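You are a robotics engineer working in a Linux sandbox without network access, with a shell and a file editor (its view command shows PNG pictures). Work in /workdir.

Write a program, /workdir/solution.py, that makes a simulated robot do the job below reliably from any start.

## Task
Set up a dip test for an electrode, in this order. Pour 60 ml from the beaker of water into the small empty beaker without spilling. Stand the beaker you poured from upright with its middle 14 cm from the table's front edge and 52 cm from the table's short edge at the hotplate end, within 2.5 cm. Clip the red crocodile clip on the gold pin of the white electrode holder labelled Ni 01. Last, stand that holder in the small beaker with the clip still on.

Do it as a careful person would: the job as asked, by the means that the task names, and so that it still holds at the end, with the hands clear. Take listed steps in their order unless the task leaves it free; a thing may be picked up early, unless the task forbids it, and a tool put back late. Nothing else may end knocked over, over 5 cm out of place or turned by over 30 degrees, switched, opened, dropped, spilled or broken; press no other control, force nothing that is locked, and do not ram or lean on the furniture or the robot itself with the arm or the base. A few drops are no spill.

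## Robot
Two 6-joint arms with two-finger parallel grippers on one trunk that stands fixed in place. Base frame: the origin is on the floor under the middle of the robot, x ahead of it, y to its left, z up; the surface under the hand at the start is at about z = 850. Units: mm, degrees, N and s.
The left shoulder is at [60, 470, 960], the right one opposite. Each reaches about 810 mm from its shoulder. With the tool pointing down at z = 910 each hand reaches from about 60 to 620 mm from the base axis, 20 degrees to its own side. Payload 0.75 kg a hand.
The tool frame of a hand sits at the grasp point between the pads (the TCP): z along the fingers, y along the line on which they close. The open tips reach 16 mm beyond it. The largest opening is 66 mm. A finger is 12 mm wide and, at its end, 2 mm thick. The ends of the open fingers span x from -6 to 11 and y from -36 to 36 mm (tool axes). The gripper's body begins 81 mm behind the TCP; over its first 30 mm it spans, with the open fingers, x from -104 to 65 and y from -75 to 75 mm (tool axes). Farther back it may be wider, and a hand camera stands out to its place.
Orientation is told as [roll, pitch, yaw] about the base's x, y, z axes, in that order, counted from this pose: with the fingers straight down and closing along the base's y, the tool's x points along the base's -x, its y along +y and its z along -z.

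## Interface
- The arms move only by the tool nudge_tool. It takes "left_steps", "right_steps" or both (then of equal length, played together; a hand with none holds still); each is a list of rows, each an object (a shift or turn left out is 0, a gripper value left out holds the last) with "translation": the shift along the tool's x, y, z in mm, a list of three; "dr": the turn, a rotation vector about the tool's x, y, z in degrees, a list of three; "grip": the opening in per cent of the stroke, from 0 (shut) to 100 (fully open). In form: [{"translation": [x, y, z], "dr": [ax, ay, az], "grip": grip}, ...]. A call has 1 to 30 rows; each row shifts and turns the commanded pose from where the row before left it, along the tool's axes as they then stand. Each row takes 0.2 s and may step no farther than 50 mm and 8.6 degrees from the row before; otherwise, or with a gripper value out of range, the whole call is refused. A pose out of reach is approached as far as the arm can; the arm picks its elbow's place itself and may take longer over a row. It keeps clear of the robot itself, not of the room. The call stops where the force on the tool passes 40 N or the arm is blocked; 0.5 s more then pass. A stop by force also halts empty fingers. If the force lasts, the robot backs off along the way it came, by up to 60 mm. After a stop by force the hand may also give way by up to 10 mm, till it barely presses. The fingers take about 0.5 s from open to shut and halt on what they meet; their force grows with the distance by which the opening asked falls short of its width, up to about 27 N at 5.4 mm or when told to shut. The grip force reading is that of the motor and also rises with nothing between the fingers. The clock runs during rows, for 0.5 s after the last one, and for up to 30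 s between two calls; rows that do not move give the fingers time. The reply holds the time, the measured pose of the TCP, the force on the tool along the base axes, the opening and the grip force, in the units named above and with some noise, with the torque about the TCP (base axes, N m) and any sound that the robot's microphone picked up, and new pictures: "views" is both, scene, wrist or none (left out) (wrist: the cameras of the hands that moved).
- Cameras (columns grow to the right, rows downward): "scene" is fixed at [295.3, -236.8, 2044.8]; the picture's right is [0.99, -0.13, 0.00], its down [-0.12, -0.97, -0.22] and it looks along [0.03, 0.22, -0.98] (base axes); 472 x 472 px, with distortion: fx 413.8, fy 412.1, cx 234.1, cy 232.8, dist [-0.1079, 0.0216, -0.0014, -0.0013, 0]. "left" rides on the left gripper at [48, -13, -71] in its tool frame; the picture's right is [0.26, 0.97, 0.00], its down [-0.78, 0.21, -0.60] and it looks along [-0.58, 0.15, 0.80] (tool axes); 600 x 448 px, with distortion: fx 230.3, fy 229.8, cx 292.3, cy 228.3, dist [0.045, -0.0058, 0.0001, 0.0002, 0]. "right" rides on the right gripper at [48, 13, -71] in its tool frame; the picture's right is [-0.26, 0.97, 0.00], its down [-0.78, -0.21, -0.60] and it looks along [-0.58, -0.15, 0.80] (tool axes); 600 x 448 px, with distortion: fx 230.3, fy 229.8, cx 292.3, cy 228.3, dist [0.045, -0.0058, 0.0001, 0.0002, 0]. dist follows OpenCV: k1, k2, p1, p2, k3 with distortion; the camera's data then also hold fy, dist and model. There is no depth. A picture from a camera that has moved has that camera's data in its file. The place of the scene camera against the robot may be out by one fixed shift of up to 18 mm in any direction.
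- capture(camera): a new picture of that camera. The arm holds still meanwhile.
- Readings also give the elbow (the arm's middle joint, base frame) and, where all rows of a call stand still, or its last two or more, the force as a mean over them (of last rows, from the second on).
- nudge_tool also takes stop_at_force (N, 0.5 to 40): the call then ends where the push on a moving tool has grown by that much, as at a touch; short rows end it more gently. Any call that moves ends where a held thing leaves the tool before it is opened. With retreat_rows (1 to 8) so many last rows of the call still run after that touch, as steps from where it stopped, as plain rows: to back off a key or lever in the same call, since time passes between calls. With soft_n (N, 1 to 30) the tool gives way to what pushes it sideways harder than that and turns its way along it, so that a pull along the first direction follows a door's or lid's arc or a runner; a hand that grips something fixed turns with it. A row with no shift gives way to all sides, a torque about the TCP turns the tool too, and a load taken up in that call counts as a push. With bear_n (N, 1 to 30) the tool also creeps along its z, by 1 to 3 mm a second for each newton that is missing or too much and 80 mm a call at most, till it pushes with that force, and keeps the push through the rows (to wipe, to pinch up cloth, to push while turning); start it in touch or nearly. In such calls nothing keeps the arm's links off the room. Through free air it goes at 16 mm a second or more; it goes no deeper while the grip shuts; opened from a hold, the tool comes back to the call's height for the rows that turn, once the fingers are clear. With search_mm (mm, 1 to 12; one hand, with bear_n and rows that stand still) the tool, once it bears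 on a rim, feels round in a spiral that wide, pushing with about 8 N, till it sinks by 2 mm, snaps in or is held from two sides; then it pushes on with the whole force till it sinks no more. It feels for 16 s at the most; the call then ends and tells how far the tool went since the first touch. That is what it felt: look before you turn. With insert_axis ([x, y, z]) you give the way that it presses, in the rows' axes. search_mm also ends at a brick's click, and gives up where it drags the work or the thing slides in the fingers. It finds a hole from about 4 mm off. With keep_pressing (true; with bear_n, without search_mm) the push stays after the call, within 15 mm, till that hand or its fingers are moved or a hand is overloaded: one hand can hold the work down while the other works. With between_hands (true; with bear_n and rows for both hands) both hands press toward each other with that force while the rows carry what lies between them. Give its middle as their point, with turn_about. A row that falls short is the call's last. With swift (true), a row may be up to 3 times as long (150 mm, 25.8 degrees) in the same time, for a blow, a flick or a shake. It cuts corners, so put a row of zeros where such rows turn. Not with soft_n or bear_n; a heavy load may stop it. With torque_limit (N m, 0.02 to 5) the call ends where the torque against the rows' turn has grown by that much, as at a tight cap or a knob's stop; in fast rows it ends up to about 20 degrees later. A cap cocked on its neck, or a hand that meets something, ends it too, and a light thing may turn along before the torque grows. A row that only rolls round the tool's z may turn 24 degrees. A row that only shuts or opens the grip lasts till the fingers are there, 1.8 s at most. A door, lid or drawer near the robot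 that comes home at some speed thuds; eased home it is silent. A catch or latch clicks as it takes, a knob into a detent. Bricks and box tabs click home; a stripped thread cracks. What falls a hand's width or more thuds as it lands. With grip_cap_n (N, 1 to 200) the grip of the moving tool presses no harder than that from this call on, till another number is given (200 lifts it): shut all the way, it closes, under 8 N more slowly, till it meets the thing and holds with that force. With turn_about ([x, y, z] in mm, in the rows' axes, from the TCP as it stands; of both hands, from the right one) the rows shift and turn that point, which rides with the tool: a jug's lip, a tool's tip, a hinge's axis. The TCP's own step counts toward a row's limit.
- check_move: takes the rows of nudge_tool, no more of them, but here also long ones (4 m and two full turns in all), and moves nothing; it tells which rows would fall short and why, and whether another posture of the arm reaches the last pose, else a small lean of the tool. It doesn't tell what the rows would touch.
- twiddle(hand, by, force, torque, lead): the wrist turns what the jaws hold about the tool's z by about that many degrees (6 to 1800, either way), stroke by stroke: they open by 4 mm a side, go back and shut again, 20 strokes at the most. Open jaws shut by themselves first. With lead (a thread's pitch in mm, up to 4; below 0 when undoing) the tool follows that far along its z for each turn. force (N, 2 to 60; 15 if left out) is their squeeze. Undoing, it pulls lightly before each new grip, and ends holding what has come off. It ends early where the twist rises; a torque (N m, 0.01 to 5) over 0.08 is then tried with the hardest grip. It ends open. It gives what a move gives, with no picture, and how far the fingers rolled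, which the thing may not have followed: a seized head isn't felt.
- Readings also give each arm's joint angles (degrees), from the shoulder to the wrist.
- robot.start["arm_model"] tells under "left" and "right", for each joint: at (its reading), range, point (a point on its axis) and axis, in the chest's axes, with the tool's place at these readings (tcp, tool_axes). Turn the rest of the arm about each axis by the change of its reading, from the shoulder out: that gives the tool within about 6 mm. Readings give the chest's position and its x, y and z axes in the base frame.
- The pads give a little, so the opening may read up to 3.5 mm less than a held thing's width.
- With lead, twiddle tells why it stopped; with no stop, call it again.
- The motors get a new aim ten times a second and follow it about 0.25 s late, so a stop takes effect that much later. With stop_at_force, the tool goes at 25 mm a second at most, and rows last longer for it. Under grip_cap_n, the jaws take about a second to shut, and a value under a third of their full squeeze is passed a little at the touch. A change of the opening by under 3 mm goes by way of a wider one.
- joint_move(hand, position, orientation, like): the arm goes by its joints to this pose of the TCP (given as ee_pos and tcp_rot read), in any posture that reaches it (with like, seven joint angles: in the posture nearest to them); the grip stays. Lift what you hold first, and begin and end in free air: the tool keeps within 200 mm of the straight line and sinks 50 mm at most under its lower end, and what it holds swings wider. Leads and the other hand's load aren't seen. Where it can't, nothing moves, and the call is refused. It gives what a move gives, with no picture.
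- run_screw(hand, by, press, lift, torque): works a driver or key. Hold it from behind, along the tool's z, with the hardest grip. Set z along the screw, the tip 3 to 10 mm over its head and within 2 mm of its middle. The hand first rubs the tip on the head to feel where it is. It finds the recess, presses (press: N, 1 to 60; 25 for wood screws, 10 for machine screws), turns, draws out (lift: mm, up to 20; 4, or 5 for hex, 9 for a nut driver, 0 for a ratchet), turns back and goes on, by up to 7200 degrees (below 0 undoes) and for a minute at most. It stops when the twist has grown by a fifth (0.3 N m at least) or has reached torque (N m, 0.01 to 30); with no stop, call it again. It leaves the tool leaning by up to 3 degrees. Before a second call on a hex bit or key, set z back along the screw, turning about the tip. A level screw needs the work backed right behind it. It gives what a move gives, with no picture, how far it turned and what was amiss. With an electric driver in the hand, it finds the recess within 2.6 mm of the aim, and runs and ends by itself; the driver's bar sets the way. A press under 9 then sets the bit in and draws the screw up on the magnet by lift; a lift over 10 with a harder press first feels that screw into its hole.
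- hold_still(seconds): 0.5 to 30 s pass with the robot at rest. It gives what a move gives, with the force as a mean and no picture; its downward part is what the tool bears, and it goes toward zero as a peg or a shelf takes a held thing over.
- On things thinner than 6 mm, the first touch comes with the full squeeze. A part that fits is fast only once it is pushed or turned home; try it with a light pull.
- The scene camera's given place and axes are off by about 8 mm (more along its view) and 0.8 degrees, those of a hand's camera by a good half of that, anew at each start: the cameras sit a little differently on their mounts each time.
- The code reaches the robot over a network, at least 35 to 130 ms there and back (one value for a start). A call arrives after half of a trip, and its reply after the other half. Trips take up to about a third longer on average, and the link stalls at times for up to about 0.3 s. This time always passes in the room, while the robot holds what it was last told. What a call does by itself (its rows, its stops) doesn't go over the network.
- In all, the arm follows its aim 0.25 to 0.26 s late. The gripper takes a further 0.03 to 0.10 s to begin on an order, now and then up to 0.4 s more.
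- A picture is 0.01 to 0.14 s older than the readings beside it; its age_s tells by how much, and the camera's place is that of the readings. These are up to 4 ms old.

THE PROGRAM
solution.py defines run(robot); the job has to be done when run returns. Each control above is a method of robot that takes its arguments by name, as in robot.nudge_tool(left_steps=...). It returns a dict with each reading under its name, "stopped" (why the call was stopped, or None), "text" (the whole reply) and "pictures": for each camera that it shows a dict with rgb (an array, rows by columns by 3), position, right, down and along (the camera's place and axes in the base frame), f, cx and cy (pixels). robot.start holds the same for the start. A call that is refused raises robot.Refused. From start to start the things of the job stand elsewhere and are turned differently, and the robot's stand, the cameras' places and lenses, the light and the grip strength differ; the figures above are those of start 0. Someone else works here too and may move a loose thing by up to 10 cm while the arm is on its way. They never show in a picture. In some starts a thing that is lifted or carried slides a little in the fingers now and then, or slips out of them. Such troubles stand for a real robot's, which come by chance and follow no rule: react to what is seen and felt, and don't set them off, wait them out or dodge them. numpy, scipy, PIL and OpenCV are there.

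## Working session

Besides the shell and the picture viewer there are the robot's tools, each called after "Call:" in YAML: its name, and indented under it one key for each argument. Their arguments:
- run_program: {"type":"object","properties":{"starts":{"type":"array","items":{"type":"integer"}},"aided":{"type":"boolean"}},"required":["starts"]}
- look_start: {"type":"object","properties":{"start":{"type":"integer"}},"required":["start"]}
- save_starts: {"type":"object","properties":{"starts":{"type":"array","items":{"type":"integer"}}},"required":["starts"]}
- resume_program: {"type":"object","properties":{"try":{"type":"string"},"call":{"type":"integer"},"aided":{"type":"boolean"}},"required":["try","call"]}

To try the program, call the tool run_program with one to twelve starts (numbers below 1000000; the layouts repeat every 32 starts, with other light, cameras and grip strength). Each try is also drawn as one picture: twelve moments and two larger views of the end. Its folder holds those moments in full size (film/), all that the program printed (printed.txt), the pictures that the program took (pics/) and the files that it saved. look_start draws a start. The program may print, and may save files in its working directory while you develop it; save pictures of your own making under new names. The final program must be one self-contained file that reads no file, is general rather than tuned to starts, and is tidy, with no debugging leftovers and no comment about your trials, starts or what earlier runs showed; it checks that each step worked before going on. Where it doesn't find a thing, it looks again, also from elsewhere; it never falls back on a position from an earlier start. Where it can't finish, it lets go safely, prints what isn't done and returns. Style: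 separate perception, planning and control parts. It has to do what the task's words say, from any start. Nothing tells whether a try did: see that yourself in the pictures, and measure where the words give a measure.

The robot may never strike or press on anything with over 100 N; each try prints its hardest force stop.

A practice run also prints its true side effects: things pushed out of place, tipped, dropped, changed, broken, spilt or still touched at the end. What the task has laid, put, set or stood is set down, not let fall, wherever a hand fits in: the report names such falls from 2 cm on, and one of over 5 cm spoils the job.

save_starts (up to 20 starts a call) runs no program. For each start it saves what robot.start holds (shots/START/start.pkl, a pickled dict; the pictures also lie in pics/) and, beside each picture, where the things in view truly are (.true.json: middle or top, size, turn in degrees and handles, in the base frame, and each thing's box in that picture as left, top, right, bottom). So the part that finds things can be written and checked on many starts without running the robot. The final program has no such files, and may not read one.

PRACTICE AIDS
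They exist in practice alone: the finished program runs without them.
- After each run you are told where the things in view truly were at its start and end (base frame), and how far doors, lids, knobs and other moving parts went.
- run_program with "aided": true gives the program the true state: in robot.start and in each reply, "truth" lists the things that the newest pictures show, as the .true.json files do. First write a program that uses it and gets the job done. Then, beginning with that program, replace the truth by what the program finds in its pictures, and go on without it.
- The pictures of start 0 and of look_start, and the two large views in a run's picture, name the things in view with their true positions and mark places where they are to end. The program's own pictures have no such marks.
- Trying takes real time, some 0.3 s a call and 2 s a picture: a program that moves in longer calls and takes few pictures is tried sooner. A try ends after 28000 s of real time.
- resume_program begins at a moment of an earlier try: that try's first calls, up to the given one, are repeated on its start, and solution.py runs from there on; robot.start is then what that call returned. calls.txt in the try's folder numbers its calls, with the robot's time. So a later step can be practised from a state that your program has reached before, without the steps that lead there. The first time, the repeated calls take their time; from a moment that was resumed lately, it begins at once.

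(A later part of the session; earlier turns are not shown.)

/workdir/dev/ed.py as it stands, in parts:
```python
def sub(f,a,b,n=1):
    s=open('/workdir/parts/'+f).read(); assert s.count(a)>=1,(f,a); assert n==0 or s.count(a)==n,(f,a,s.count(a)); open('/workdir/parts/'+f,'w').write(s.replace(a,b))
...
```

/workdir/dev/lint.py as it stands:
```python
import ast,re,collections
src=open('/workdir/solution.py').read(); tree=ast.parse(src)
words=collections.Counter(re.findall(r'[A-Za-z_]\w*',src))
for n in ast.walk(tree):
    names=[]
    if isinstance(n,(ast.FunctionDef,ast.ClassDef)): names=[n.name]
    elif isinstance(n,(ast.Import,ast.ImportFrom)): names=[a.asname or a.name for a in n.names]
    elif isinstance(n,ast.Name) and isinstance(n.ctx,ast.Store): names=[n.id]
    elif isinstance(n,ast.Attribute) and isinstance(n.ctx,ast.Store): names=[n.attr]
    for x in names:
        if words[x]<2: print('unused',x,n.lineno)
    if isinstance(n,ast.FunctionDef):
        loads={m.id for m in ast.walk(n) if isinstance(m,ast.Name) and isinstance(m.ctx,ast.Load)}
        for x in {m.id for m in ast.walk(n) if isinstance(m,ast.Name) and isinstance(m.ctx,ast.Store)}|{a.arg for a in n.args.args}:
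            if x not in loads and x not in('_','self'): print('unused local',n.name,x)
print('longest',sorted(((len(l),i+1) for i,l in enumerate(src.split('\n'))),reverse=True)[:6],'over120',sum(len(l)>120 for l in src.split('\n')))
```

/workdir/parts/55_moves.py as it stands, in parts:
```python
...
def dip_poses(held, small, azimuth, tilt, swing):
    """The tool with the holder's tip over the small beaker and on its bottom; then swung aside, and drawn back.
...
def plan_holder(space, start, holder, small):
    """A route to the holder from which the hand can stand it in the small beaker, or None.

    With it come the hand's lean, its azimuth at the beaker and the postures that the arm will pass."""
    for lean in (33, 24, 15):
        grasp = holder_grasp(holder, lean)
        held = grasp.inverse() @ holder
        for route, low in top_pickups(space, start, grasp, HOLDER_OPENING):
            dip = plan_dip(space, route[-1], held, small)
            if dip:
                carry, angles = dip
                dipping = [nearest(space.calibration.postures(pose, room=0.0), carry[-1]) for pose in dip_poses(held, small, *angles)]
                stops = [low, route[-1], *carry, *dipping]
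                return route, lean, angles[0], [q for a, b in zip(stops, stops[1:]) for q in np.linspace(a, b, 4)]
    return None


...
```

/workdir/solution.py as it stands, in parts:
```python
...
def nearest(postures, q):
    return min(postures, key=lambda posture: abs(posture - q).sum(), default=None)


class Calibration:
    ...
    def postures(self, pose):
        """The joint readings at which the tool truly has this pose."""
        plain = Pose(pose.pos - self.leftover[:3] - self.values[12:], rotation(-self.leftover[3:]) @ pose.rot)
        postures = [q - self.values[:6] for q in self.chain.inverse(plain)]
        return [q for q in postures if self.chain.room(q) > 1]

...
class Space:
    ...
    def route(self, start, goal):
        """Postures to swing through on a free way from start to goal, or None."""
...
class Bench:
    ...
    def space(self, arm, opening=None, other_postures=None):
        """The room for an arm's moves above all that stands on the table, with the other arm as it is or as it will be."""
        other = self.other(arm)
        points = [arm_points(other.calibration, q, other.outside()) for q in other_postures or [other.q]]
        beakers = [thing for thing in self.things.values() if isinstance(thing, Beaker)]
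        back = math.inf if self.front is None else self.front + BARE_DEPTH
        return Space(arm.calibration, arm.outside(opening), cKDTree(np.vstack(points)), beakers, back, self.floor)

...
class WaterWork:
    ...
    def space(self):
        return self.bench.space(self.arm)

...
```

```bash
cd /workdir && cat parts/75_water.py parts/70_bench.py
```

```text
# ---- the work with the water

def required(plan, what):
    if plan is None:
        raise Failure(f"there is no free way to {what}")
    return plan


class WaterWork:
    """The left hand pours and stands the beaker; the right hand watches the small beaker."""

    DOSE, TOLERANCE = 60.0, 4.0
    FROM_FRONT, FROM_SIDE = 140.0, 520.0
    ANY_SPOUT = range(-180, 180, 15)

    def __init__(self, bench):
        self.bench, self.arm, self.watcher = bench, bench.left, bench.right
        self.poured, self.allowed_miss = 0.0, 15.0
        self.hold = self.pouring = None

    @property
    def goal(self):
        return at_height((self.bench.front + self.FROM_FRONT, self.bench.side - self.FROM_SIDE), 0)

    def space(self):
        return self.bench.space(self.arm)

    def can_watch(self, postures):
        return self.bench.way_to_watch(self.watcher, postures) is not None

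    def locate_beakers(self):
        self.bench.rest(self.watcher)
        small = self.bench.locate(self.arm, SMALL_BEAKER)
        return self.bench.locate(self.arm, WATER_BEAKER), small

    def pour(self):
        for _ in range(4):
            water, small = self.locate_beakers()
            if self.poured:
                self.poured = small.ml
            if self.poured > self.DOSE - self.TOLERANCE:
                return
            tilts = gush_tilts(water.ml, self.DOSE - self.poured)
            plan = plan_pour(self.space(), self.arm.q, water, small, tilts, self.can_watch)
            if plan:
                break
            turn = plan_turn(self.space(), self.arm.q, water, small, self.goal, tilts, self.can_watch)
            self.shift(*required(turn, "turn the beaker's spout"))
        route, pour, postures = required(plan, "pour")
        self.pick_up(route, pour.held, postures)
        self.tip(self.carry_to_pour(pour, tilts), water.ml)

    def stand(self):
        """Stand the beaker at its place; where it lands off it, move it again and allow more of the task's tolerance."""
        if self.arm.holds():
            self.set_down(places_around(self.goal, self.bench.watched_small(self.watcher)), self.ANY_SPOUT)
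        for _ in range(3):
            self.bench.rest(self.watcher)
            if norm(self.bench.locate(self.arm, WATER_BEAKER).foot - self.goal) < self.allowed_miss:
                return
            self.allowed_miss = min(self.allowed_miss + 4, 23.0)
            water, small = self.locate_beakers()
            move = plan_move(self.space(), self.arm.q, water, places_around(self.goal, small), self.ANY_SPOUT)
            self.shift(*required(move, "move the beaker to its place"))
        raise Failure("the beaker doesn't stand at its place")

    def shift(self, route, held, place, spout):
        """Pick the beaker up and stand it anew."""
        grasps = self.bench.things[WATER_BEAKER].pose @ held.inverse(), hand_at(held, place, spout)
        poses = [pose for grasp in grasps for pose in sampled(side_approach(grasp), 30.0)]
        self.pick_up(route, held, [q for pose in poses for q in self.arm.calibration.postures(pose)])
        self.set_down([place], spout + np.array([0, -10, 10, -20, 20]))

    def pick_up(self, route, held, postures):
        """Take the beaker from the side and lift it a little, with the other hand clear of the postures to come.

        It is carried by the planned hold and poured by the measured one."""
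        arm, water = self.arm, self.bench.things[WATER_BEAKER]
        grasp = water.pose @ held.inverse()
        arm.swing(route)
        with suppress(Hidden):
            self.bench.check_small(self.bench.watch(self.watcher, postures))
        self.offset_of(water)
        _, behind, _ = side_approach(grasp)
        arm.move(behind, speed=70)
        near = behind.toward(grasp, 0.4).shifted(self.offset_of(water))
        arm.move(near, speed=25)
        offset = self.offset_of(water)
        arm.settle(behind.toward(grasp, 0.4).shifted(offset), 0.8)
        arm.move(grasp.shifted(offset), speed=25)
        arm.grasp(WATER_BEAKER, water.pose.shifted(offset), (55.0, 64.0))
        self.hold, arm.held = arm.held.shifted(-arm.held.pos * [0, 1, 0]), held
        lifted = arm.pose.shifted(CARRY_HEIGHT * UP)
        arm.move(lifted, speed=25)
        arm.settle(lifted, 2.0)

    def offset_of(self, water):
        """How far to the side of its known place the approaching hand sees the beaker, or else the watching one."""
        for arm in (self.arm, self.watcher):
            seen = water.refitted([arm.look()], 7.0)
            if seen.score > 0.15 and norm(seen.foot - water.foot) < 9:
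                across = self.arm.pose.rot[:, 1] * [1, 1, 0]
                return (seen.foot - water.foot) @ across * across
        raise Failure("the beaker of water isn't where it was")

    def check_hold(self):
        """Follow a small slide of the beaker in the fingers; after a large one it has to be taken anew."""
        views = [self.arm.look(), self.watcher.look()]
        self.hold, score = hold_seen(views, WATER_BEAKER, self.arm.pose, self.hold, 1.5, 5.0)
        slide, turn = self.hold.gap(self.arm.held)
        if score < 0.19 or slide > 14 or turn > 12 or not self.arm.holds():
            raise Failure("the beaker has slipped in the fingers")

    def carry_to_pour(self, pour, tilts):
        """Bring the beaker to the start of a pour beside the small one."""
        self.check_hold()
        small = self.bench.watched_small(self.watcher)
        for _ in range(3):
            pour, way = required(plan_pour_from_hand(self.space(), self.arm.q, pour, small, tilts), "pour")
            self.arm.swing(way, speed=70, turn_speed=20)
            small = self.bench.watched_small(self.watcher)
            if small is pour.small:
                return pour
        raise Failure("the small beaker doesn't stay in its place")

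    @property
    def tilt(self):
        """How far the held beaker leans toward the small one."""
        axis = (self.arm.pose @ self.pouring.held).rot[:, 2]
        return math.degrees(math.atan2(axis @ heading(self.pouring.direction), axis[2]))

    def follow_hold(self):
        """Keep the lip in its place if the beaker has slid."""
        self.check_hold()
        if self.hold is not self.pouring.held:
            self.pouring = replace(self.pouring, held=self.hold)
            self.arm.move(self.pouring.pose(self.tilt), speed=15, turn_speed=8)

    def tip(self, pour, ml):
        """Pour in gushes until the small beaker shows the dose."""
        arm, self.pouring = self.arm, pour
        self.follow_hold()
        arm.move(*self.pouring.poses(self.tilt, pour.ready_tilt)[1:], speed=40, turn_speed=13)
        for _ in range(3):
            self.follow_hold()
            arm.settle(self.pouring.pose(pour.ready_tilt), 1.5, 0.7)
            self.bench.check_small(self.watcher.look())
            dose, self.poured = self.DOSE - self.poured, self.DOSE
            arm.trace(self.pouring.gush(gush_tilts(ml, dose)[1]))
            ml, self.poured = ml - dose, self.level_near(self.DOSE)
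            if self.poured > self.DOSE - self.TOLERANCE:
                self.right_beaker()
                return
        raise Failure("too little water has flowed")

    def level_near(self, expected):
        """Millilitres in the small beaker as the watching hand sees them once the water has calmed."""
        self.watcher.wait(2.0)
        views = [self.watcher.look(), self.watcher.look()]
        self.bench.check_small(views[-1])
        level = water_in(views, self.pouring.small.refitted(views, 3.0))
        if abs(level - expected) > 22:
            raise Failure("the level in the small beaker can't be read from there")
        return level

    def right_beaker(self):
        """Bring the tilted beaker upright again."""
        self.arm.move(*[pose.shifted(5 * UP) for pose in self.pouring.poses(self.tilt, 0)[1:]], speed=70, turn_speed=25)
        self.pouring = None

    def set_down(self, places, spouts):
        way, _, _ = required(plan_standing(self.space(), self.arm.q, self.arm.held, places, spouts), "stand the beaker")
        self.arm.swing(way, speed=70, turn_speed=20)
        self.let_go()

    def let_go(self):
        """Lower the beaker until it stands, open the fingers and back off below its flared rim."""
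        arm = self.arm
        if arm.holds():
            arm.touch_down((arm.pose @ arm.held).pos[2] - TABLE_Z + 16)
        beaker = arm.pose @ arm.held
        self.bench.things[WATER_BEAKER] = Beaker(WATER_BEAKER, at_height(beaker.pos, 0), azimuth_of(beaker.rot[:, 0]))
        arm.release(STROKE)
        low = replace(arm.pose, pos=at_height(arm.pose.pos, min(arm.pose.pos[2] - TABLE_Z + 1, 50)))
        arm.move(low, side_approach(low)[1], speed=25)
        self.bench.withdraw(arm)

    def put_down(self):
        """After a failure, stand the beaker where it is, or as near as there is room."""
        arm = self.arm
        if self.pouring:
            self.right_beaker()
        if arm.holds():
            self.bench.small_stays(self.watcher.look())
            small, beaker = self.bench.things[SMALL_BEAKER], arm.pose @ arm.held
            place, spout = at_height(beaker.pos, 0), azimuth_of(beaker.rot[:, 0])
            plan = plan_standing(self.space(), arm.q, arm.held, places_around(place, small, (20, 45)), self.ANY_SPOUT)
            if plan and not standing_way(self.space(), arm.q, arm.held, place, spout):
                arm.swing(plan[0], speed=70, turn_speed=20)
        if arm.load:
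            self.let_go()


# ---- looking

class Bench:
    """Both arms, and what they have seen of the table."""

    SWEEPS = {"left": [(360, 520, 220, 75, 10), (340, 330, 230, -85, 8), (480, 330, 220, -100, 8),
                       (400, 60, 210, -20, 10), (350, 190, 230, 0, 5)],
              "right": [(340, -250, 230, 85, 8), (480, -200, 210, 100, 10), (400, -60, 210, 20, 10), (380, -190, 220, 0, 5)]}
    OVER_BEAKERS, OVER_HOLDER = 94.0, 140.0
    RESTS = {"left": (300, 400, 220, -20, 10), "right": (300, -400, 220, 20, 10)}

    def __init__(self, robot):
        self.left, self.right = Arm(robot, "left"), Arm(robot, "right")
        self.front = self.side = None
        self.things = {}
        self.floor = self.OVER_BEAKERS

    def other(self, arm):
        return self.right if arm is self.left else self.left

    def space(self, arm, opening=None, other_postures=None):
        """The room for an arm's moves above all that stands on the table, with the other arm as it is or as it will be."""
        other = self.other(arm)
        points = [arm_points(other.calibration, q, other.outside()) for q in other_postures or [other.q]]
        beakers = [thing for thing in self.things.values() if isinstance(thing, Beaker)]
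        back = math.inf if self.front is None else self.front + BARE_DEPTH
        return Space(arm.calibration, arm.outside(opening), cKDTree(np.vstack(points)), beakers, back, self.floor)

    def go_to(self, arm, x, y, height, azimuth, lean):
        """Swing an arm to a pose high above the table, if there is a way."""
        postures = arm.calibration.postures(Pose(at_height((x, y), height), tool_rotation(azimuth, lean)))
        goal, space = nearest(postures, np.array([0, 0, 90, 0, 90, 0])), self.space(arm)
        route = goal is not None and space.margin(goal) >= 0 and space.route(arm.q, goal)
        if route:
            arm.swing(route)
        return bool(route)

    def rest(self, arm):
        if not self.go_to(arm, *self.RESTS[arm.side]):
            raise Failure(f"the {arm.side} arm has no way back to its side")

    def rest_both(self):
        self.rest(self.right)
        self.rest(self.left)

    def sweep(self, arm, take_picture):
        return [take_picture() for stop in self.SWEEPS[arm.side] if self.go_to(arm, *stop)]

    def survey(self):
        """Calibrate both hands, and find the table's edges and all the things."""
        for arm in (self.left, self.right):
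            arm.take_command()
        views = {}
        for arm in (self.left, self.right):
            self.rest(self.other(arm))
            views[arm] = arm.calibrate([arm.first_snapshot, *self.sweep(arm, arm.snapshot)])
        self.rest(self.right)
        self.find_edges(views[self.left])
        mismatch = self.left.calibration.base_shift - self.right.calibration.base_shift
        self.shift_right_hand(views[self.right], whole_steps(mismatch))
        for arm, kind in ((self.left, WATER_BEAKER), (self.left, SMALL_BEAKER), (self.right, HOLDER), (self.right, CLIP)):
            self.things[kind] = self.search(kind, views[arm])[0]
        self.match_hands(views[self.left], views[self.right])

    def find_edges(self, views):
        for _ in range(3):
            front, side = table_edge(views, -heading(0)), table_edge(views, heading(90))
            if front is not None and side is not None:
                self.front, self.side = -front, side
                return
            x, y = np.random.default_rng(len(views)).uniform(-30, 30, 2)
            stops = [(340 + x, 520 + y, 170, 60, 15), (300 + x, 250 + y, 170, -60, 0)]
            views = views + [self.left.look() for stop in stops if self.go_to(self.left, *stop)]
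        raise Failure("the table's edges can't be made out")

    def shift_right_hand(self, views, step):
        self.right.calibration.shift_table(step)
        for view in views:
            view.pose = view.pose.shifted(step)

    def match_hands(self, left_views, right_views):
        """Each hand knows the lattice only up to whole steps: take the step at which they see the same things."""
        small, holder = self.things[SMALL_BEAKER], self.things[HOLDER]

        def agreement(step):
            return (replace(small, foot=small.foot - step).refitted(right_views, 2.0).score
                    + replace(holder, pose=holder.pose.shifted(step)).refitted(left_views, 2.0).score - norm(step) / 1000)

        step = max(block(*[(0, -HOLE_PITCH, HOLE_PITCH)] * 2, (0,)), key=agreement)
        self.shift_right_hand(right_views, step)
        for kind in (HOLDER, CLIP):
            self.things[kind].pose = self.things[kind].pose.shifted(step)

    def search(self, kind, views, centre=None):
        """Where the pictures may show a thing, around a place or anywhere, the likeliest first."""
        half = 0.46 * BARE_DEPTH
        squares = [([self.front + half, y], half) for y in (-half, half)] if centre is None else [(centre, 130.0)]
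        taken = [thing.top for thing in self.things.values() if isinstance(thing, Beaker) and thing.kind is not kind]
        found = [thing for square in squares for thing in kind.candidates(views, *square)]
        return sorted(found, key=lambda thing: any(norm(thing.top - top) < 45 for top in taken) - thing.score)

    def look_from(self, arm, route):
        if route is None:
            raise Hidden(f"the {arm.side} hand has no free place from which to look")
        arm.swing(route)
        return arm.look()

    def look_at(self, arm, target, distances, slant=0.0, side=None):
        return self.look_from(arm, self.space(arm).viewpoint(arm.q, target, distances, slant, side))

    def guesses(self, arm, kind):
        """Where a thing may be: where it was, then near there, then anywhere on the table."""
        last, views = self.things[kind], []
        yield last
        with suppress(Hidden):
            for slant, side in ((0, None), (25, 180)):
                views.append(self.look_at(arm, at_height(last.top, 0), (300, 250), slant, side))
            yield from self.search(kind, views, last.top)[:2]
        views += self.sweep(arm, arm.look) or [arm.look()]
        yield from self.search(kind, views)[:3]

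    def locate(self, arm, kind):
        """Find a thing and measure its place from close above."""
        for guess in self.guesses(arm, kind):
            with suppress(Hidden):
                view = self.look_at(arm, guess.top, (145, 180, 220))
                thing = guess.refitted([view], 6.0)
                if thing.score > kind.CLEAR_FIT:
                    self.things[kind] = self.examine(arm, thing, view) if isinstance(thing, Beaker) else thing
                    return self.things[kind]
        raise Failure(f"the {kind.name} is nowhere to be seen")

    def examine(self, arm, beaker, from_above):
        """Look at a beaker from its sides too, for its spout and its water."""
        views = [from_above]
        near_side = azimuth_of(arm.chain.shoulder - beaker.foot)
        for turn in (-45, 45, 0, 90):
            views.append(self.look_at(arm, beaker.top - 20 * UP, (180, 220), 40.0, near_side + turn))
            beaker, lead = with_spout(views, beaker)
            if len(views) > 2 and lead > 0.03:
                break
        beaker = replace(beaker, ml=water_in(views[1:], beaker), score=score_at(views, beaker.kind, beaker.pose))
        if not beaker.refitted(views[-1:], 1.0).score > 0.15:
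            raise Failure(f"the {beaker.kind.name} didn't stay in its place")
        return beaker

    def way_to_watch(self, arm, other_postures=None, side=90.0):
        """A route to where an idle hand sees the small beaker and is out of the other arm's way, or None."""
        space = replace(self.space(arm, other_postures=other_postures), apart=42.0)
        target = self.things[SMALL_BEAKER].top
        if arm is self.right:
            return space.viewpoint(arm.q, target, (180, 220, 260), 45.0, -side)
        return replace(space, sight=0.75).viewpoint(arm.q, target + 20 * UP, (210, 250, 300, 350), 50.0, side)

    def watch(self, arm, other_postures=None, side=90.0):
        return self.look_from(arm, self.way_to_watch(arm, other_postures, side))

    def small_stays(self, view):
        """Whether a watching hand's picture shows the small beaker where it was. If it shows it elsewhere, that is noted."""
        small = self.things[SMALL_BEAKER]
        seen = small.refitted([view], 5.0)
        if seen.score > 0.125 and norm(seen.foot - small.foot) < 3.5:
            return True
        seen = self.search(SMALL_BEAKER, [view], small.top)[0]
        if seen.score > SMALL_BEAKER.CLEAR_FIT:
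            self.things[SMALL_BEAKER] = replace(small, foot=seen.foot)
        return False

    def check_small(self, view):
        if not self.small_stays(view):
            raise Failure("the small beaker isn't where it was")

    def watched_small(self, arm):
        """The small beaker, found anew if the watching hand no longer sees it in its place."""
        if not self.small_stays(arm.look()):
            if self.other(arm).load is None:
                self.rest(self.other(arm))
            self.locate(arm, SMALL_BEAKER)
            self.watch(arm)
        return self.things[SMALL_BEAKER]

    def withdraw(self, arm):
        """Draw an empty hand back along its fingers and raise it above all that stands on the table."""
        def lowest():
            return arm.pose.apply(arm.outside())[:, 2].min() - TABLE_Z

        if lowest() < self.floor:
            back = -arm.pose.rot[:, 2] if arm.pose.rot[2, 2] > -0.7 else UP
            arm.move(arm.pose.shifted(65 * back), speed=35)
        while lowest() < self.floor:
            higher = arm.calibration.posture_near(arm.pose.shifted((self.floor + 6 - lowest()) * UP), arm.q)
            arm.swing([arm.q - [0, 4, 0, 0, 0, 0] if higher is None else higher], speed=90)
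```

```bash
cd /workdir && python - <<'E'
import sys; sys.path.insert(0,'dev')
from ed import sub
sub('55_moves.py','''                dipping = [nearest(space.calibration.postures(pose, room=0.0), carry[-1]) for pose in dip_poses(held, small, *angles)]
                stops = [low, route[-1], *carry, *dipping]
''','''                dipping = [space.calibration.postures(pose, room=0.0) for pose in dip_poses(held, small, *angles)]
                stops = [low, route[-1], *carry, *[nearest(postures, carry[-1]) for postures in dipping]]
''')
E
./build.sh final && python dev/lint.py && cp solution.py /tmp/solution_073.py && rm -rf /tmp/parts_073 && cp -r parts /tmp/parts_073
```

```text
2285 solution.py
unused __matmul__ 98
longest [(130, 2143), (130, 1298), (129, 1554), (129, 867), (128, 1292), (128, 1085)] over120 34
```

Call:
run_program:
  starts: [304,279,280,281,282,283,284,285,286,287,288,289]

```text
start 304: the program ran to its end; ended at 334 s after 209 calls; force stops 0; side effects: none; picture: runs/073_start304/film.png
truly, at the start (base frame, mm): rinse beaker middle [496.0, 213.0, 892.0], turned 70.0 degrees; small beaker middle [477.0, 10.0, 886.0], turned -148.0 degrees; optical table front edge top [425.0, 80.0, 850.0], turned -90.0 degrees; red crocodile clip middle [571.0, -171.0, 855.0], turned 0.0 degrees; electrode holder middle [491.0, -90.0, 856.0], turned -90.0 degrees
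truly, at the end (base frame, mm): rinse beaker middle [432.0, 174.0, 892.0], turned 14.0 degrees; small beaker middle [478.0, 10.0, 886.0], turned -148.0 degrees; optical table front edge top [425.0, 80.0, 850.0], turned -90.0 degrees; red crocodile clip middle [475.0, -37.0, 972.0], turned 174.0 degrees; electrode holder middle [478.0, -1.0, 907.0], turned 169.0 degrees; notebook middle [430.0, -645.0, 856.0], turned -94.0 degrees; red lead middle [614.0, -274.0, 866.0]; glass dish middle [650.0, -585.0, 856.0], turned -90.0 degrees
truly, parts that move: stirring speed knob turns from 0 (shut) to 280 (open) degrees: 0 at the start, 0 to 0 on the way, 0 at the end; heat knob turns from 0 (shut) to 280 (open) degrees: 0 at the start, 0 to 0 on the way, 0 at the end
The dip test is set up.

start 279: the program ran to its end; ended at 331 s after 201 calls; force stops 0; side effects: none; picture: runs/073_start279/film.png
truly, at the start (base frame, mm): rinse beaker middle [428.0, 68.0, 892.0], turned 173.0 degrees; small beaker middle [324.0, -25.0, 886.0], turned 141.0 degrees; optical table front edge top [375.0, 30.0, 850.0], turned -90.0 degrees; red crocodile clip middle [521.0, -221.0, 855.0], turned 0.0 degrees; electrode holder middle [441.0, -140.0, 856.0], turned -90.0 degrees
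truly, at the end (base frame, mm): rinse beaker middle [381.0, 127.0, 892.0], turned 164.0 degrees; small beaker middle [282.0, 11.0, 886.0], turned 142.0 degrees; optical table front edge top [375.0, 30.0, 850.0], turned -90.0 degrees; red crocodile clip middle [275.0, -19.0, 983.0], turned 179.0 degrees; red lead middle [528.0, -276.0, 872.0]; notebook middle [380.0, -695.0, 856.0], turned -94.0 degrees; medium stir bar middle [584.0, -635.0, 858.0], turned -96.0 degrees
truly, parts that move: heat knob turns from 0 (shut) to 280 (open) degrees: 0 at the start, 0 to 0 on the way, 0 at the end; stirring speed knob turns from 0 (shut) to 280 (open) degrees: 0 at the start, 0 to 0 on the way, 0 at the end
The dip test is set up.

start 280: the program ran to its end; ended at 432 s after 262 calls; force stops 0; side effects: none; picture: runs/073_start280/film.png
truly, at the start (base frame, mm): rinse beaker middle [490.0, 202.0, 892.0], turned 154.0 degrees; small beaker middle [382.0, 81.0, 886.0], turned -167.0 degrees; optical table front edge top [375.0, 80.0, 850.0], turned -90.0 degrees; red crocodile clip middle [521.0, -171.0, 855.0], turned 0.0 degrees; electrode holder middle [441.0, -90.0, 856.0], turned -90.0 degrees
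truly, at the end (base frame, mm): rinse beaker middle [384.0, 173.0, 892.0], turned -134.0 degrees; small beaker middle [382.0, 79.0, 886.0], turned -167.0 degrees; optical table front edge top [375.0, 80.0, 850.0], turned -90.0 degrees; red crocodile clip middle [378.0, 30.0, 970.0], turned -175.0 degrees; electrode holder middle [383.0, 68.0, 907.0], turned -149.0 degrees; notebook middle [380.0, -645.0, 856.0], turned -94.0 degrees; red lead middle [553.0, -225.0, 869.0]; medium stir bar middle [584.0, -585.0, 858.0], turned -96.0 degrees; long stir bar middle [600.0, -585.0, 858.0], turned -88.0 degrees; glass dish middle [600.0, -585.0, 856.0], turned -90.0 degrees; short stir bar middle [616.0, -585.0, 858.0], turned -80.0 degrees; marker pen middle [545.0, -700.0, 859.0], turned -84.0 degrees
truly, parts that move: heat knob turns from 0 (shut) to 280 (open) degrees: 0 at the start, 0 to 0 on the way, 0 at the end; stirring speed knob turns from 0 (shut) to 280 (open) degrees: 0 at the start, 0 to 0 on the way, 0 at the end; potentiostat power button slides from 0 (shut) to 2 (open) mm: -0 at the start, -0 to -0 on the way, -0 at the end; potentiostat run button slides from 0 (shut) to 2 (open) mm: -0 at the start, -0 to -0 on the way, -0 at the end
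The dip test is set up.

start 281: the program ran to its end; ended at 327 s after 202 calls; force stops 0; side effects: none; picture: runs/073_start281/film.png
truly, at the start (base frame, mm): rinse beaker middle [492.0, 214.0, 892.0], turned -164.0 degrees; small beaker middle [473.0, 23.0, 886.0], turned -132.0 degrees; optical table front edge top [375.0, 80.0, 850.0], turned -90.0 degrees; red crocodile clip middle [521.0, -171.0, 855.0], turned 0.0 degrees; electrode holder middle [441.0, -90.0, 856.0], turned -90.0 degrees
truly, at the end (base frame, mm): rinse beaker middle [388.0, 175.0, 892.0], turned -134.0 degrees; small beaker middle [473.0, 23.0, 886.0], turned -132.0 degrees; optical table front edge top [375.0, 80.0, 850.0], turned -90.0 degrees; red crocodile clip middle [470.0, -25.0, 971.0], turned 178.0 degrees; electrode holder middle [473.0, 12.0, 907.0], turned -158.0 degrees; notebook middle [380.0, -645.0, 856.0], turned -94.0 degrees; red lead middle [569.0, -258.0, 865.0]; long stir bar middle [600.0, -585.0, 858.0], turned -88.0 degrees; glass dish middle [600.0, -585.0, 856.0], turned -90.0 degrees; marker pen middle [545.0, -700.0, 859.0], turned -84.0 degrees
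truly, parts that move: heat knob turns from 0 (shut) to 280 (open) degrees: 0 at the start, 0 to 0 on the way, 0 at the end; stirring speed knob turns from 0 (shut) to 280 (open) degrees: 0 at the start, 0 to 0 on the way, 0 at the end; potentiostat power button slides from 0 (shut) to 2 (open) mm: -0 at the start, -0 to -0 on the way, -0 at the end; potentiostat run button slides from 0 (shut) to 2 (open) mm: -0 at the start, -0 to -0 on the way, -0 at the end
The dip test is set up.

start 282: the program ran to its end; ended at 334 s after 206 calls; force stops 0; side effects: none; picture: runs/073_start282/film.png
truly, at the start (base frame, mm): rinse beaker middle [434.0, 195.0, 892.0], turned -148.0 degrees; small beaker middle [322.0, 131.0, 886.0], turned -59.0 degrees; optical table front edge top [375.0, 130.0, 850.0], turned -90.0 degrees; red crocodile clip middle [521.0, -121.0, 855.0], turned 0.0 degrees; electrode holder middle [441.0, -40.0, 856.0], turned -90.0 degrees
truly, at the end (base frame, mm): rinse beaker middle [382.0, 225.0, 892.0], turned -150.0 degrees; small beaker middle [322.0, 131.0, 886.0], turned -59.0 degrees; optical table front edge top [375.0, 130.0, 850.0], turned -90.0 degrees; red crocodile clip middle [319.0, 83.0, 971.0], turned -178.0 degrees; electrode holder middle [323.0, 120.0, 907.0], turned 162.0 degrees; notebook middle [380.0, -595.0, 856.0], turned -94.0 degrees; medium stir bar middle [584.0, -535.0, 858.0], turned -96.0 degrees; red lead middle [536.0, -177.0, 870.0]; long stir bar middle [600.0, -535.0, 858.0], turned -88.0 degrees; glass dish middle [600.0, -535.0, 856.0], turned -90.0 degrees; marker pen middle [545.0, -650.0, 859.0], turned -84.0 degrees
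truly, parts that move: heat knob turns from 0 (shut) to 280 (open) degrees: 0 at the start, 0 to 0 on the way, 0 at the end; stirring speed knob turns from 0 (shut) to 280 (open) degrees: 0 at the start, 0 to 0 on the way, 0 at the end; potentiostat power button slides from 0 (shut) to 2 (open) mm: -0 at the start, -0 to -0 on the way, -0 at the end; potentiostat run button slides from 0 (shut) to 2 (open) mm: -0 at the start, -0 to -0 on the way, -0 at the end
The dip test is set up.

start 283: the program ran to its end; ended at 354 s after 230 calls; force stops 0; side effects: none; picture: runs/073_start283/film.png
truly, at the start (base frame, mm): rinse beaker middle [447.0, 200.0, 892.0], turned 62.0 degrees; small beaker middle [409.0, 35.0, 886.0], turned -84.0 degrees; optical table front edge top [375.0, 30.0, 850.0], turned -90.0 degrees; red crocodile clip middle [521.0, -221.0, 855.0], turned 0.0 degrees; electrode holder middle [441.0, -140.0, 856.0], turned -90.0 degrees
truly, at the end (base frame, mm): rinse beaker middle [384.0, 124.0, 892.0], turned 45.0 degrees; small beaker middle [409.0, 33.0, 886.0], turned -83.0 degrees; optical table front edge top [375.0, 30.0, 850.0], turned -90.0 degrees; red crocodile clip middle [408.0, -14.0, 971.0], turned 177.0 degrees; electrode holder middle [409.0, 22.0, 907.0], turned 160.0 degrees; red lead middle [562.0, -295.0, 865.0]; notebook middle [380.0, -695.0, 856.0], turned -94.0 degrees; medium stir bar middle [584.0, -635.0, 858.0], turned -96.0 degrees; long stir bar middle [600.0, -635.0, 858.0], turned -88.0 degrees; glass dish middle [600.0, -635.0, 856.0], turned -90.0 degrees; short stir bar middle [616.0, -635.0, 858.0], turned -80.0 degrees
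truly, parts that move: heat knob turns from 0 (shut) to 280 (open) degrees: 0 at the start, 0 to 0 on the way, 0 at the end; stirring speed knob turns from 0 (shut) to 280 (open) degrees: 0 at the start, 0 to 0 on the way, 0 at the end; potentiostat power button slides from 0 (shut) to 2 (open) mm: -0 at the start, -0 to -0 on the way, -0 at the end
The dip test is set up.

start 284: the program ran to its end; ended at 347 s after 207 calls; force stops 0; side effects: none; picture: runs/073_start284/film.png
truly, at the start (base frame, mm): rinse beaker middle [506.0, 271.0, 892.0], turned -135.0 degrees; small beaker middle [463.0, 82.0, 886.0], turned -40.0 degrees; optical table front edge top [375.0, 130.0, 850.0], turned -90.0 degrees; red crocodile clip middle [521.0, -121.0, 855.0], turned 0.0 degrees; electrode holder middle [441.0, -40.0, 856.0], turned -90.0 degrees
truly, at the end (base frame, mm): rinse beaker middle [382.0, 223.0, 892.0], turned -133.0 degrees; small beaker middle [463.0, 82.0, 886.0], turned -39.0 degrees; optical table front edge top [375.0, 130.0, 850.0], turned -90.0 degrees; red crocodile clip middle [459.0, 33.0, 970.0], turned -173.0 degrees; electrode holder middle [464.0, 71.0, 907.0], turned -149.0 degrees; notebook middle [380.0, -595.0, 856.0], turned -94.0 degrees; medium stir bar middle [584.0, -535.0, 858.0], turned -96.0 degrees; long stir bar middle [600.0, -535.0, 858.0], turned -88.0 degrees; glass dish middle [600.0, -535.0, 856.0], turned -90.0 degrees; short stir bar middle [616.0, -535.0, 858.0], turned -80.0 degrees; marker pen middle [545.0, -650.0, 859.0], turned -84.0 degrees; red lead middle [574.0, -174.0, 866.0]
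truly, parts that move: heat knob turns from 0 (shut) to 280 (open) degrees: 0 at the start, 0 to 0 on the way, 0 at the end; stirring speed knob turns from 0 (shut) to 280 (open) degrees: 0 at the start, 0 to 0 on the way, 0 at the end; potentiostat power button slides from 0 (shut) to 2 (open) mm: -0 at the start, -0 to -0 on the way, -0 at the end; potentiostat run button slides from 0 (shut) to 2 (open) mm: -0 at the start, -0 to -0 on the way, -0 at the end
The dip test is set up.

start 285: the program ran to its end; ended at 407 s after 252 calls; force stops 0; side effects: none; picture: runs/073_start285/film.png
truly, at the start (base frame, mm): rinse beaker middle [494.0, 177.0, 892.0], turned -49.0 degrees; small beaker middle [449.0, 68.0, 886.0], turned 153.0 degrees; optical table front edge top [375.0, 80.0, 850.0], turned -90.0 degrees; red crocodile clip middle [521.0, -171.0, 855.0], turned 0.0 degrees; electrode holder middle [441.0, -90.0, 856.0], turned -90.0 degrees
truly, at the end (base frame, mm): rinse beaker middle [381.0, 173.0, 892.0], turned -59.0 degrees; small beaker middle [449.0, 68.0, 886.0], turned 153.0 degrees; optical table front edge top [375.0, 80.0, 850.0], turned -90.0 degrees; red crocodile clip middle [455.0, 21.0, 971.0], turned -175.0 degrees; electrode holder middle [449.0, 57.0, 907.0], turned 161.0 degrees; notebook middle [380.0, -645.0, 856.0], turned -94.0 degrees; red lead middle [571.0, -252.0, 865.0]; medium stir bar middle [584.0, -585.0, 858.0], turned -96.0 degrees; long stir bar middle [600.0, -585.0, 858.0], turned -88.0 degrees; glass dish middle [600.0, -585.0, 856.0], turned -90.0 degrees; short stir bar middle [616.0, -585.0, 858.0], turned -80.0 degrees
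truly, parts that move: heat knob turns from 0 (shut) to 280 (open) degrees: 0 at the start, 0 to 0 on the way, 0 at the end; stirring speed knob turns from 0 (shut) to 280 (open) degrees: 0 at the start, 0 to 0 on the way, 0 at the end
Could not pour 60 ml into the small beaker: the beaker has slipped in the fingers.
The dip test is set up.

start 286: the program ran to its end; ended at 338 s after 206 calls; force stops 0; side effects: none; picture: runs/073_start286/film.png
truly, at the start (base frame, mm): rinse beaker middle [420.0, 230.0, 892.0], turned -105.0 degrees; small beaker middle [358.0, 25.0, 886.0], turned -140.0 degrees; optical table front edge top [375.0, 80.0, 850.0], turned -90.0 degrees; red crocodile clip middle [521.0, -171.0, 855.0], turned 0.0 degrees; electrode holder middle [441.0, -90.0, 856.0], turned -90.0 degrees
truly, at the end (base frame, mm): rinse beaker middle [383.0, 176.0, 892.0], turned -105.0 degrees; small beaker middle [358.0, 25.0, 886.0], turned -140.0 degrees; optical table front edge top [375.0, 80.0, 850.0], turned -90.0 degrees; red crocodile clip middle [355.0, -23.0, 971.0], turned -175.0 degrees; electrode holder middle [358.0, 14.0, 907.0], turned -152.0 degrees; red lead middle [543.0, -247.0, 868.0]; notebook middle [380.0, -645.0, 856.0], turned -94.0 degrees; long stir bar middle [600.0, -585.0, 858.0], turned -88.0 degrees; glass dish middle [600.0, -585.0, 856.0], turned -90.0 degrees; marker pen middle [545.0, -700.0, 859.0], turned -84.0 degrees
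truly, parts that move: heat knob turns from 0 (shut) to 280 (open) degrees: 0 at the start, 0 to 0 on the way, 0 at the end; stirring speed knob turns from 0 (shut) to 280 (open) degrees: 0 at the start, 0 to 0 on the way, 0 at the end; potentiostat power button slides from 0 (shut) to 2 (open) mm: -0 at the start, -0 to -0 on the way, -0 at the end; potentiostat run button slides from 0 (shut) to 2 (open) mm: -0 at the start, -0 to -0 on the way, -0 at the end
The dip test is set up.

start 287: the program ran to its end; ended at 384 s after 223 calls; force stops 0; side effects: none; picture: runs/073_start287/film.png
truly, at the start (base frame, mm): rinse beaker middle [402.0, 236.0, 892.0], turned 33.0 degrees; small beaker middle [386.0, 24.0, 886.0], turned -68.0 degrees; optical table front edge top [325.0, 130.0, 850.0], turned -90.0 degrees; red crocodile clip middle [471.0, -121.0, 855.0], turned 0.0 degrees; electrode holder middle [391.0, -40.0, 856.0], turned -90.0 degrees; red lead middle [545.0, -312.0, 852.0]
truly, at the end (base frame, mm): rinse beaker middle [326.0, 227.0, 892.0], turned 30.0 degrees; small beaker middle [343.0, 64.0, 886.0], turned -68.0 degrees; optical table front edge top [325.0, 130.0, 850.0], turned -90.0 degrees; red crocodile clip middle [280.0, -48.0, 856.0], turned -95.0 degrees; electrode holder middle [586.0, -45.0, 857.0], turned -138.0 degrees; red lead middle [481.0, -270.0, 852.0]; paper strip middle [648.0, 32.0, 850.0], its own corners [[618.0, 304.0, 850.0], [619.0, -240.0, 850.0], [677.0, -240.0, 850.0], [676.0, 304.0, 850.0]], 100% lying open
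truly, parts that move: heat knob turns from 0 (shut) to 280 (open) degrees: 0 at the start, 0 to 0 on the way, 0 at the end; stirring speed knob turns from 0 (shut) to 280 (open) degrees: 0 at the start, 0 to 0 on the way, 0 at the end; potentiostat power button slides from 0 (shut) to 2 (open) mm: -0 at the start, -0 to -0 on the way, -0 at the end; potentiostat run button slides from 0 (shut) to 2 (open) mm: -0 at the start, -0 to -0 on the way, -0 at the end
Could not clip the red clip on the holder's pin: the clip has slipped in the fingers.
Could not clip the red clip on the holder's pin: there is no free way to make room for the clip.
Could not clip the red clip on the holder's pin: there is no free way to make room for the clip.
Could not clip the red clip on the holder's pin: there is no free way to make room for the clip.
Could not clip the red clip on the holder's pin: there is no free way to make room for the clip.
Could not clip the red clip on the holder's pin: there is no free way to make room for the clip.
Not done: clip the red clip on the holder's pin; stand the holder in the small beaker; see that the beaker is still at its place; take the hands back.

start 288: the program ran to its end; ended at 328 s after 200 calls; force stops 0; side effects: none; picture: runs/073_start288/film.png
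truly, at the start (base frame, mm): rinse beaker middle [454.0, 157.0, 892.0], turned -161.0 degrees; small beaker middle [422.0, 42.0, 886.0], turned 31.0 degrees; optical table front edge top [325.0, 80.0, 850.0], turned -90.0 degrees; red crocodile clip middle [471.0, -171.0, 855.0], turned 0.0 degrees; electrode holder middle [391.0, -90.0, 856.0], turned -90.0 degrees
truly, at the end (base frame, mm): rinse beaker middle [332.0, 173.0, 892.0], turned -125.0 degrees; small beaker middle [422.0, 42.0, 886.0], turned 31.0 degrees; optical table front edge top [325.0, 80.0, 850.0], turned -90.0 degrees; red crocodile clip middle [418.0, -6.0, 971.0], turned -177.0 degrees; electrode holder middle [422.0, 31.0, 907.0], turned 180.0 degrees; red lead middle [519.0, -253.0, 865.0]; notebook middle [330.0, -645.0, 856.0], turned -94.0 degrees; medium stir bar middle [534.0, -585.0, 858.0], turned -96.0 degrees; glass dish middle [550.0, -585.0, 856.0], turned -90.0 degrees; webcam middle [689.0, -348.0, 909.0], turned -90.0 degrees; marker pen middle [495.0, -700.0, 859.0], turned -84.0 degrees; stirring speed knob middle [711.0, 407.0, 922.0], turned to 0.0 degrees (shut 0.0, open 280.0); heat knob middle [711.0, 453.0, 922.0], turned to 0.0 degrees (shut 0.0, open 280.0)
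truly, parts that move: heat knob turns from 0 (shut) to 280 (open) degrees: 0 at the start, 0 to 0 on the way, 0 at the end; stirring speed knob turns from 0 (shut) to 280 (open) degrees: 0 at the start, 0 to 0 on the way, 0 at the end; potentiostat power button slides from 0 (shut) to 2 (open) mm: -0 at the start, -0 to -0 on the way, -0 at the end; potentiostat run button slides from 0 (shut) to 2 (open) mm: -0 at the start, -0 to -0 on the way, -0 at the end
The dip test is set up.

start 289: the program ran to its end; ended at 395 s after 257 calls; force stops 0; side effects: none; picture: runs/073_start289/film.png
truly, at the start (base frame, mm): rinse beaker middle [550.0, 130.0, 892.0], turned -90.0 degrees; small beaker middle [461.0, 96.0, 886.0], turned 125.0 degrees; optical table front edge top [425.0, 80.0, 850.0], turned -90.0 degrees; red crocodile clip middle [571.0, -171.0, 855.0], turned 0.0 degrees; electrode holder middle [491.0, -90.0, 856.0], turned -90.0 degrees
truly, at the end (base frame, mm): rinse beaker middle [435.0, 177.0, 892.0], turned -94.0 degrees; small beaker middle [461.0, 91.0, 886.0], turned 126.0 degrees; optical table front edge top [425.0, 80.0, 850.0], turned -90.0 degrees; red crocodile clip middle [495.0, 66.0, 972.0], turned 168.0 degrees; electrode holder middle [470.0, 87.0, 905.0], turned 136.0 degrees; notebook middle [430.0, -645.0, 856.0], turned -94.0 degrees; red lead middle [615.0, -240.0, 865.0]; medium stir bar middle [634.0, -585.0, 858.0], turned -96.0 degrees; long stir bar middle [650.0, -585.0, 858.0], turned -88.0 degrees; glass dish middle [650.0, -585.0, 856.0], turned -90.0 degrees
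truly, parts that move: stirring speed knob turns from 0 (shut) to 280 (open) degrees: 0 at the start, 0 to 0 on the way, 0 at the end; heat knob turns from 0 (shut) to 280 (open) degrees: 0 at the start, 0 to 0 on the way, 0 at the end
Could not clip the red clip on the holder's pin: the right arm was stopped in row 3 (right hand): the held thing left the tool; the commanded pose is now the measured one.
Could not stand the holder in the small beaker: the clip isn't on the standing holder's pin.
The dip test is set up.
```

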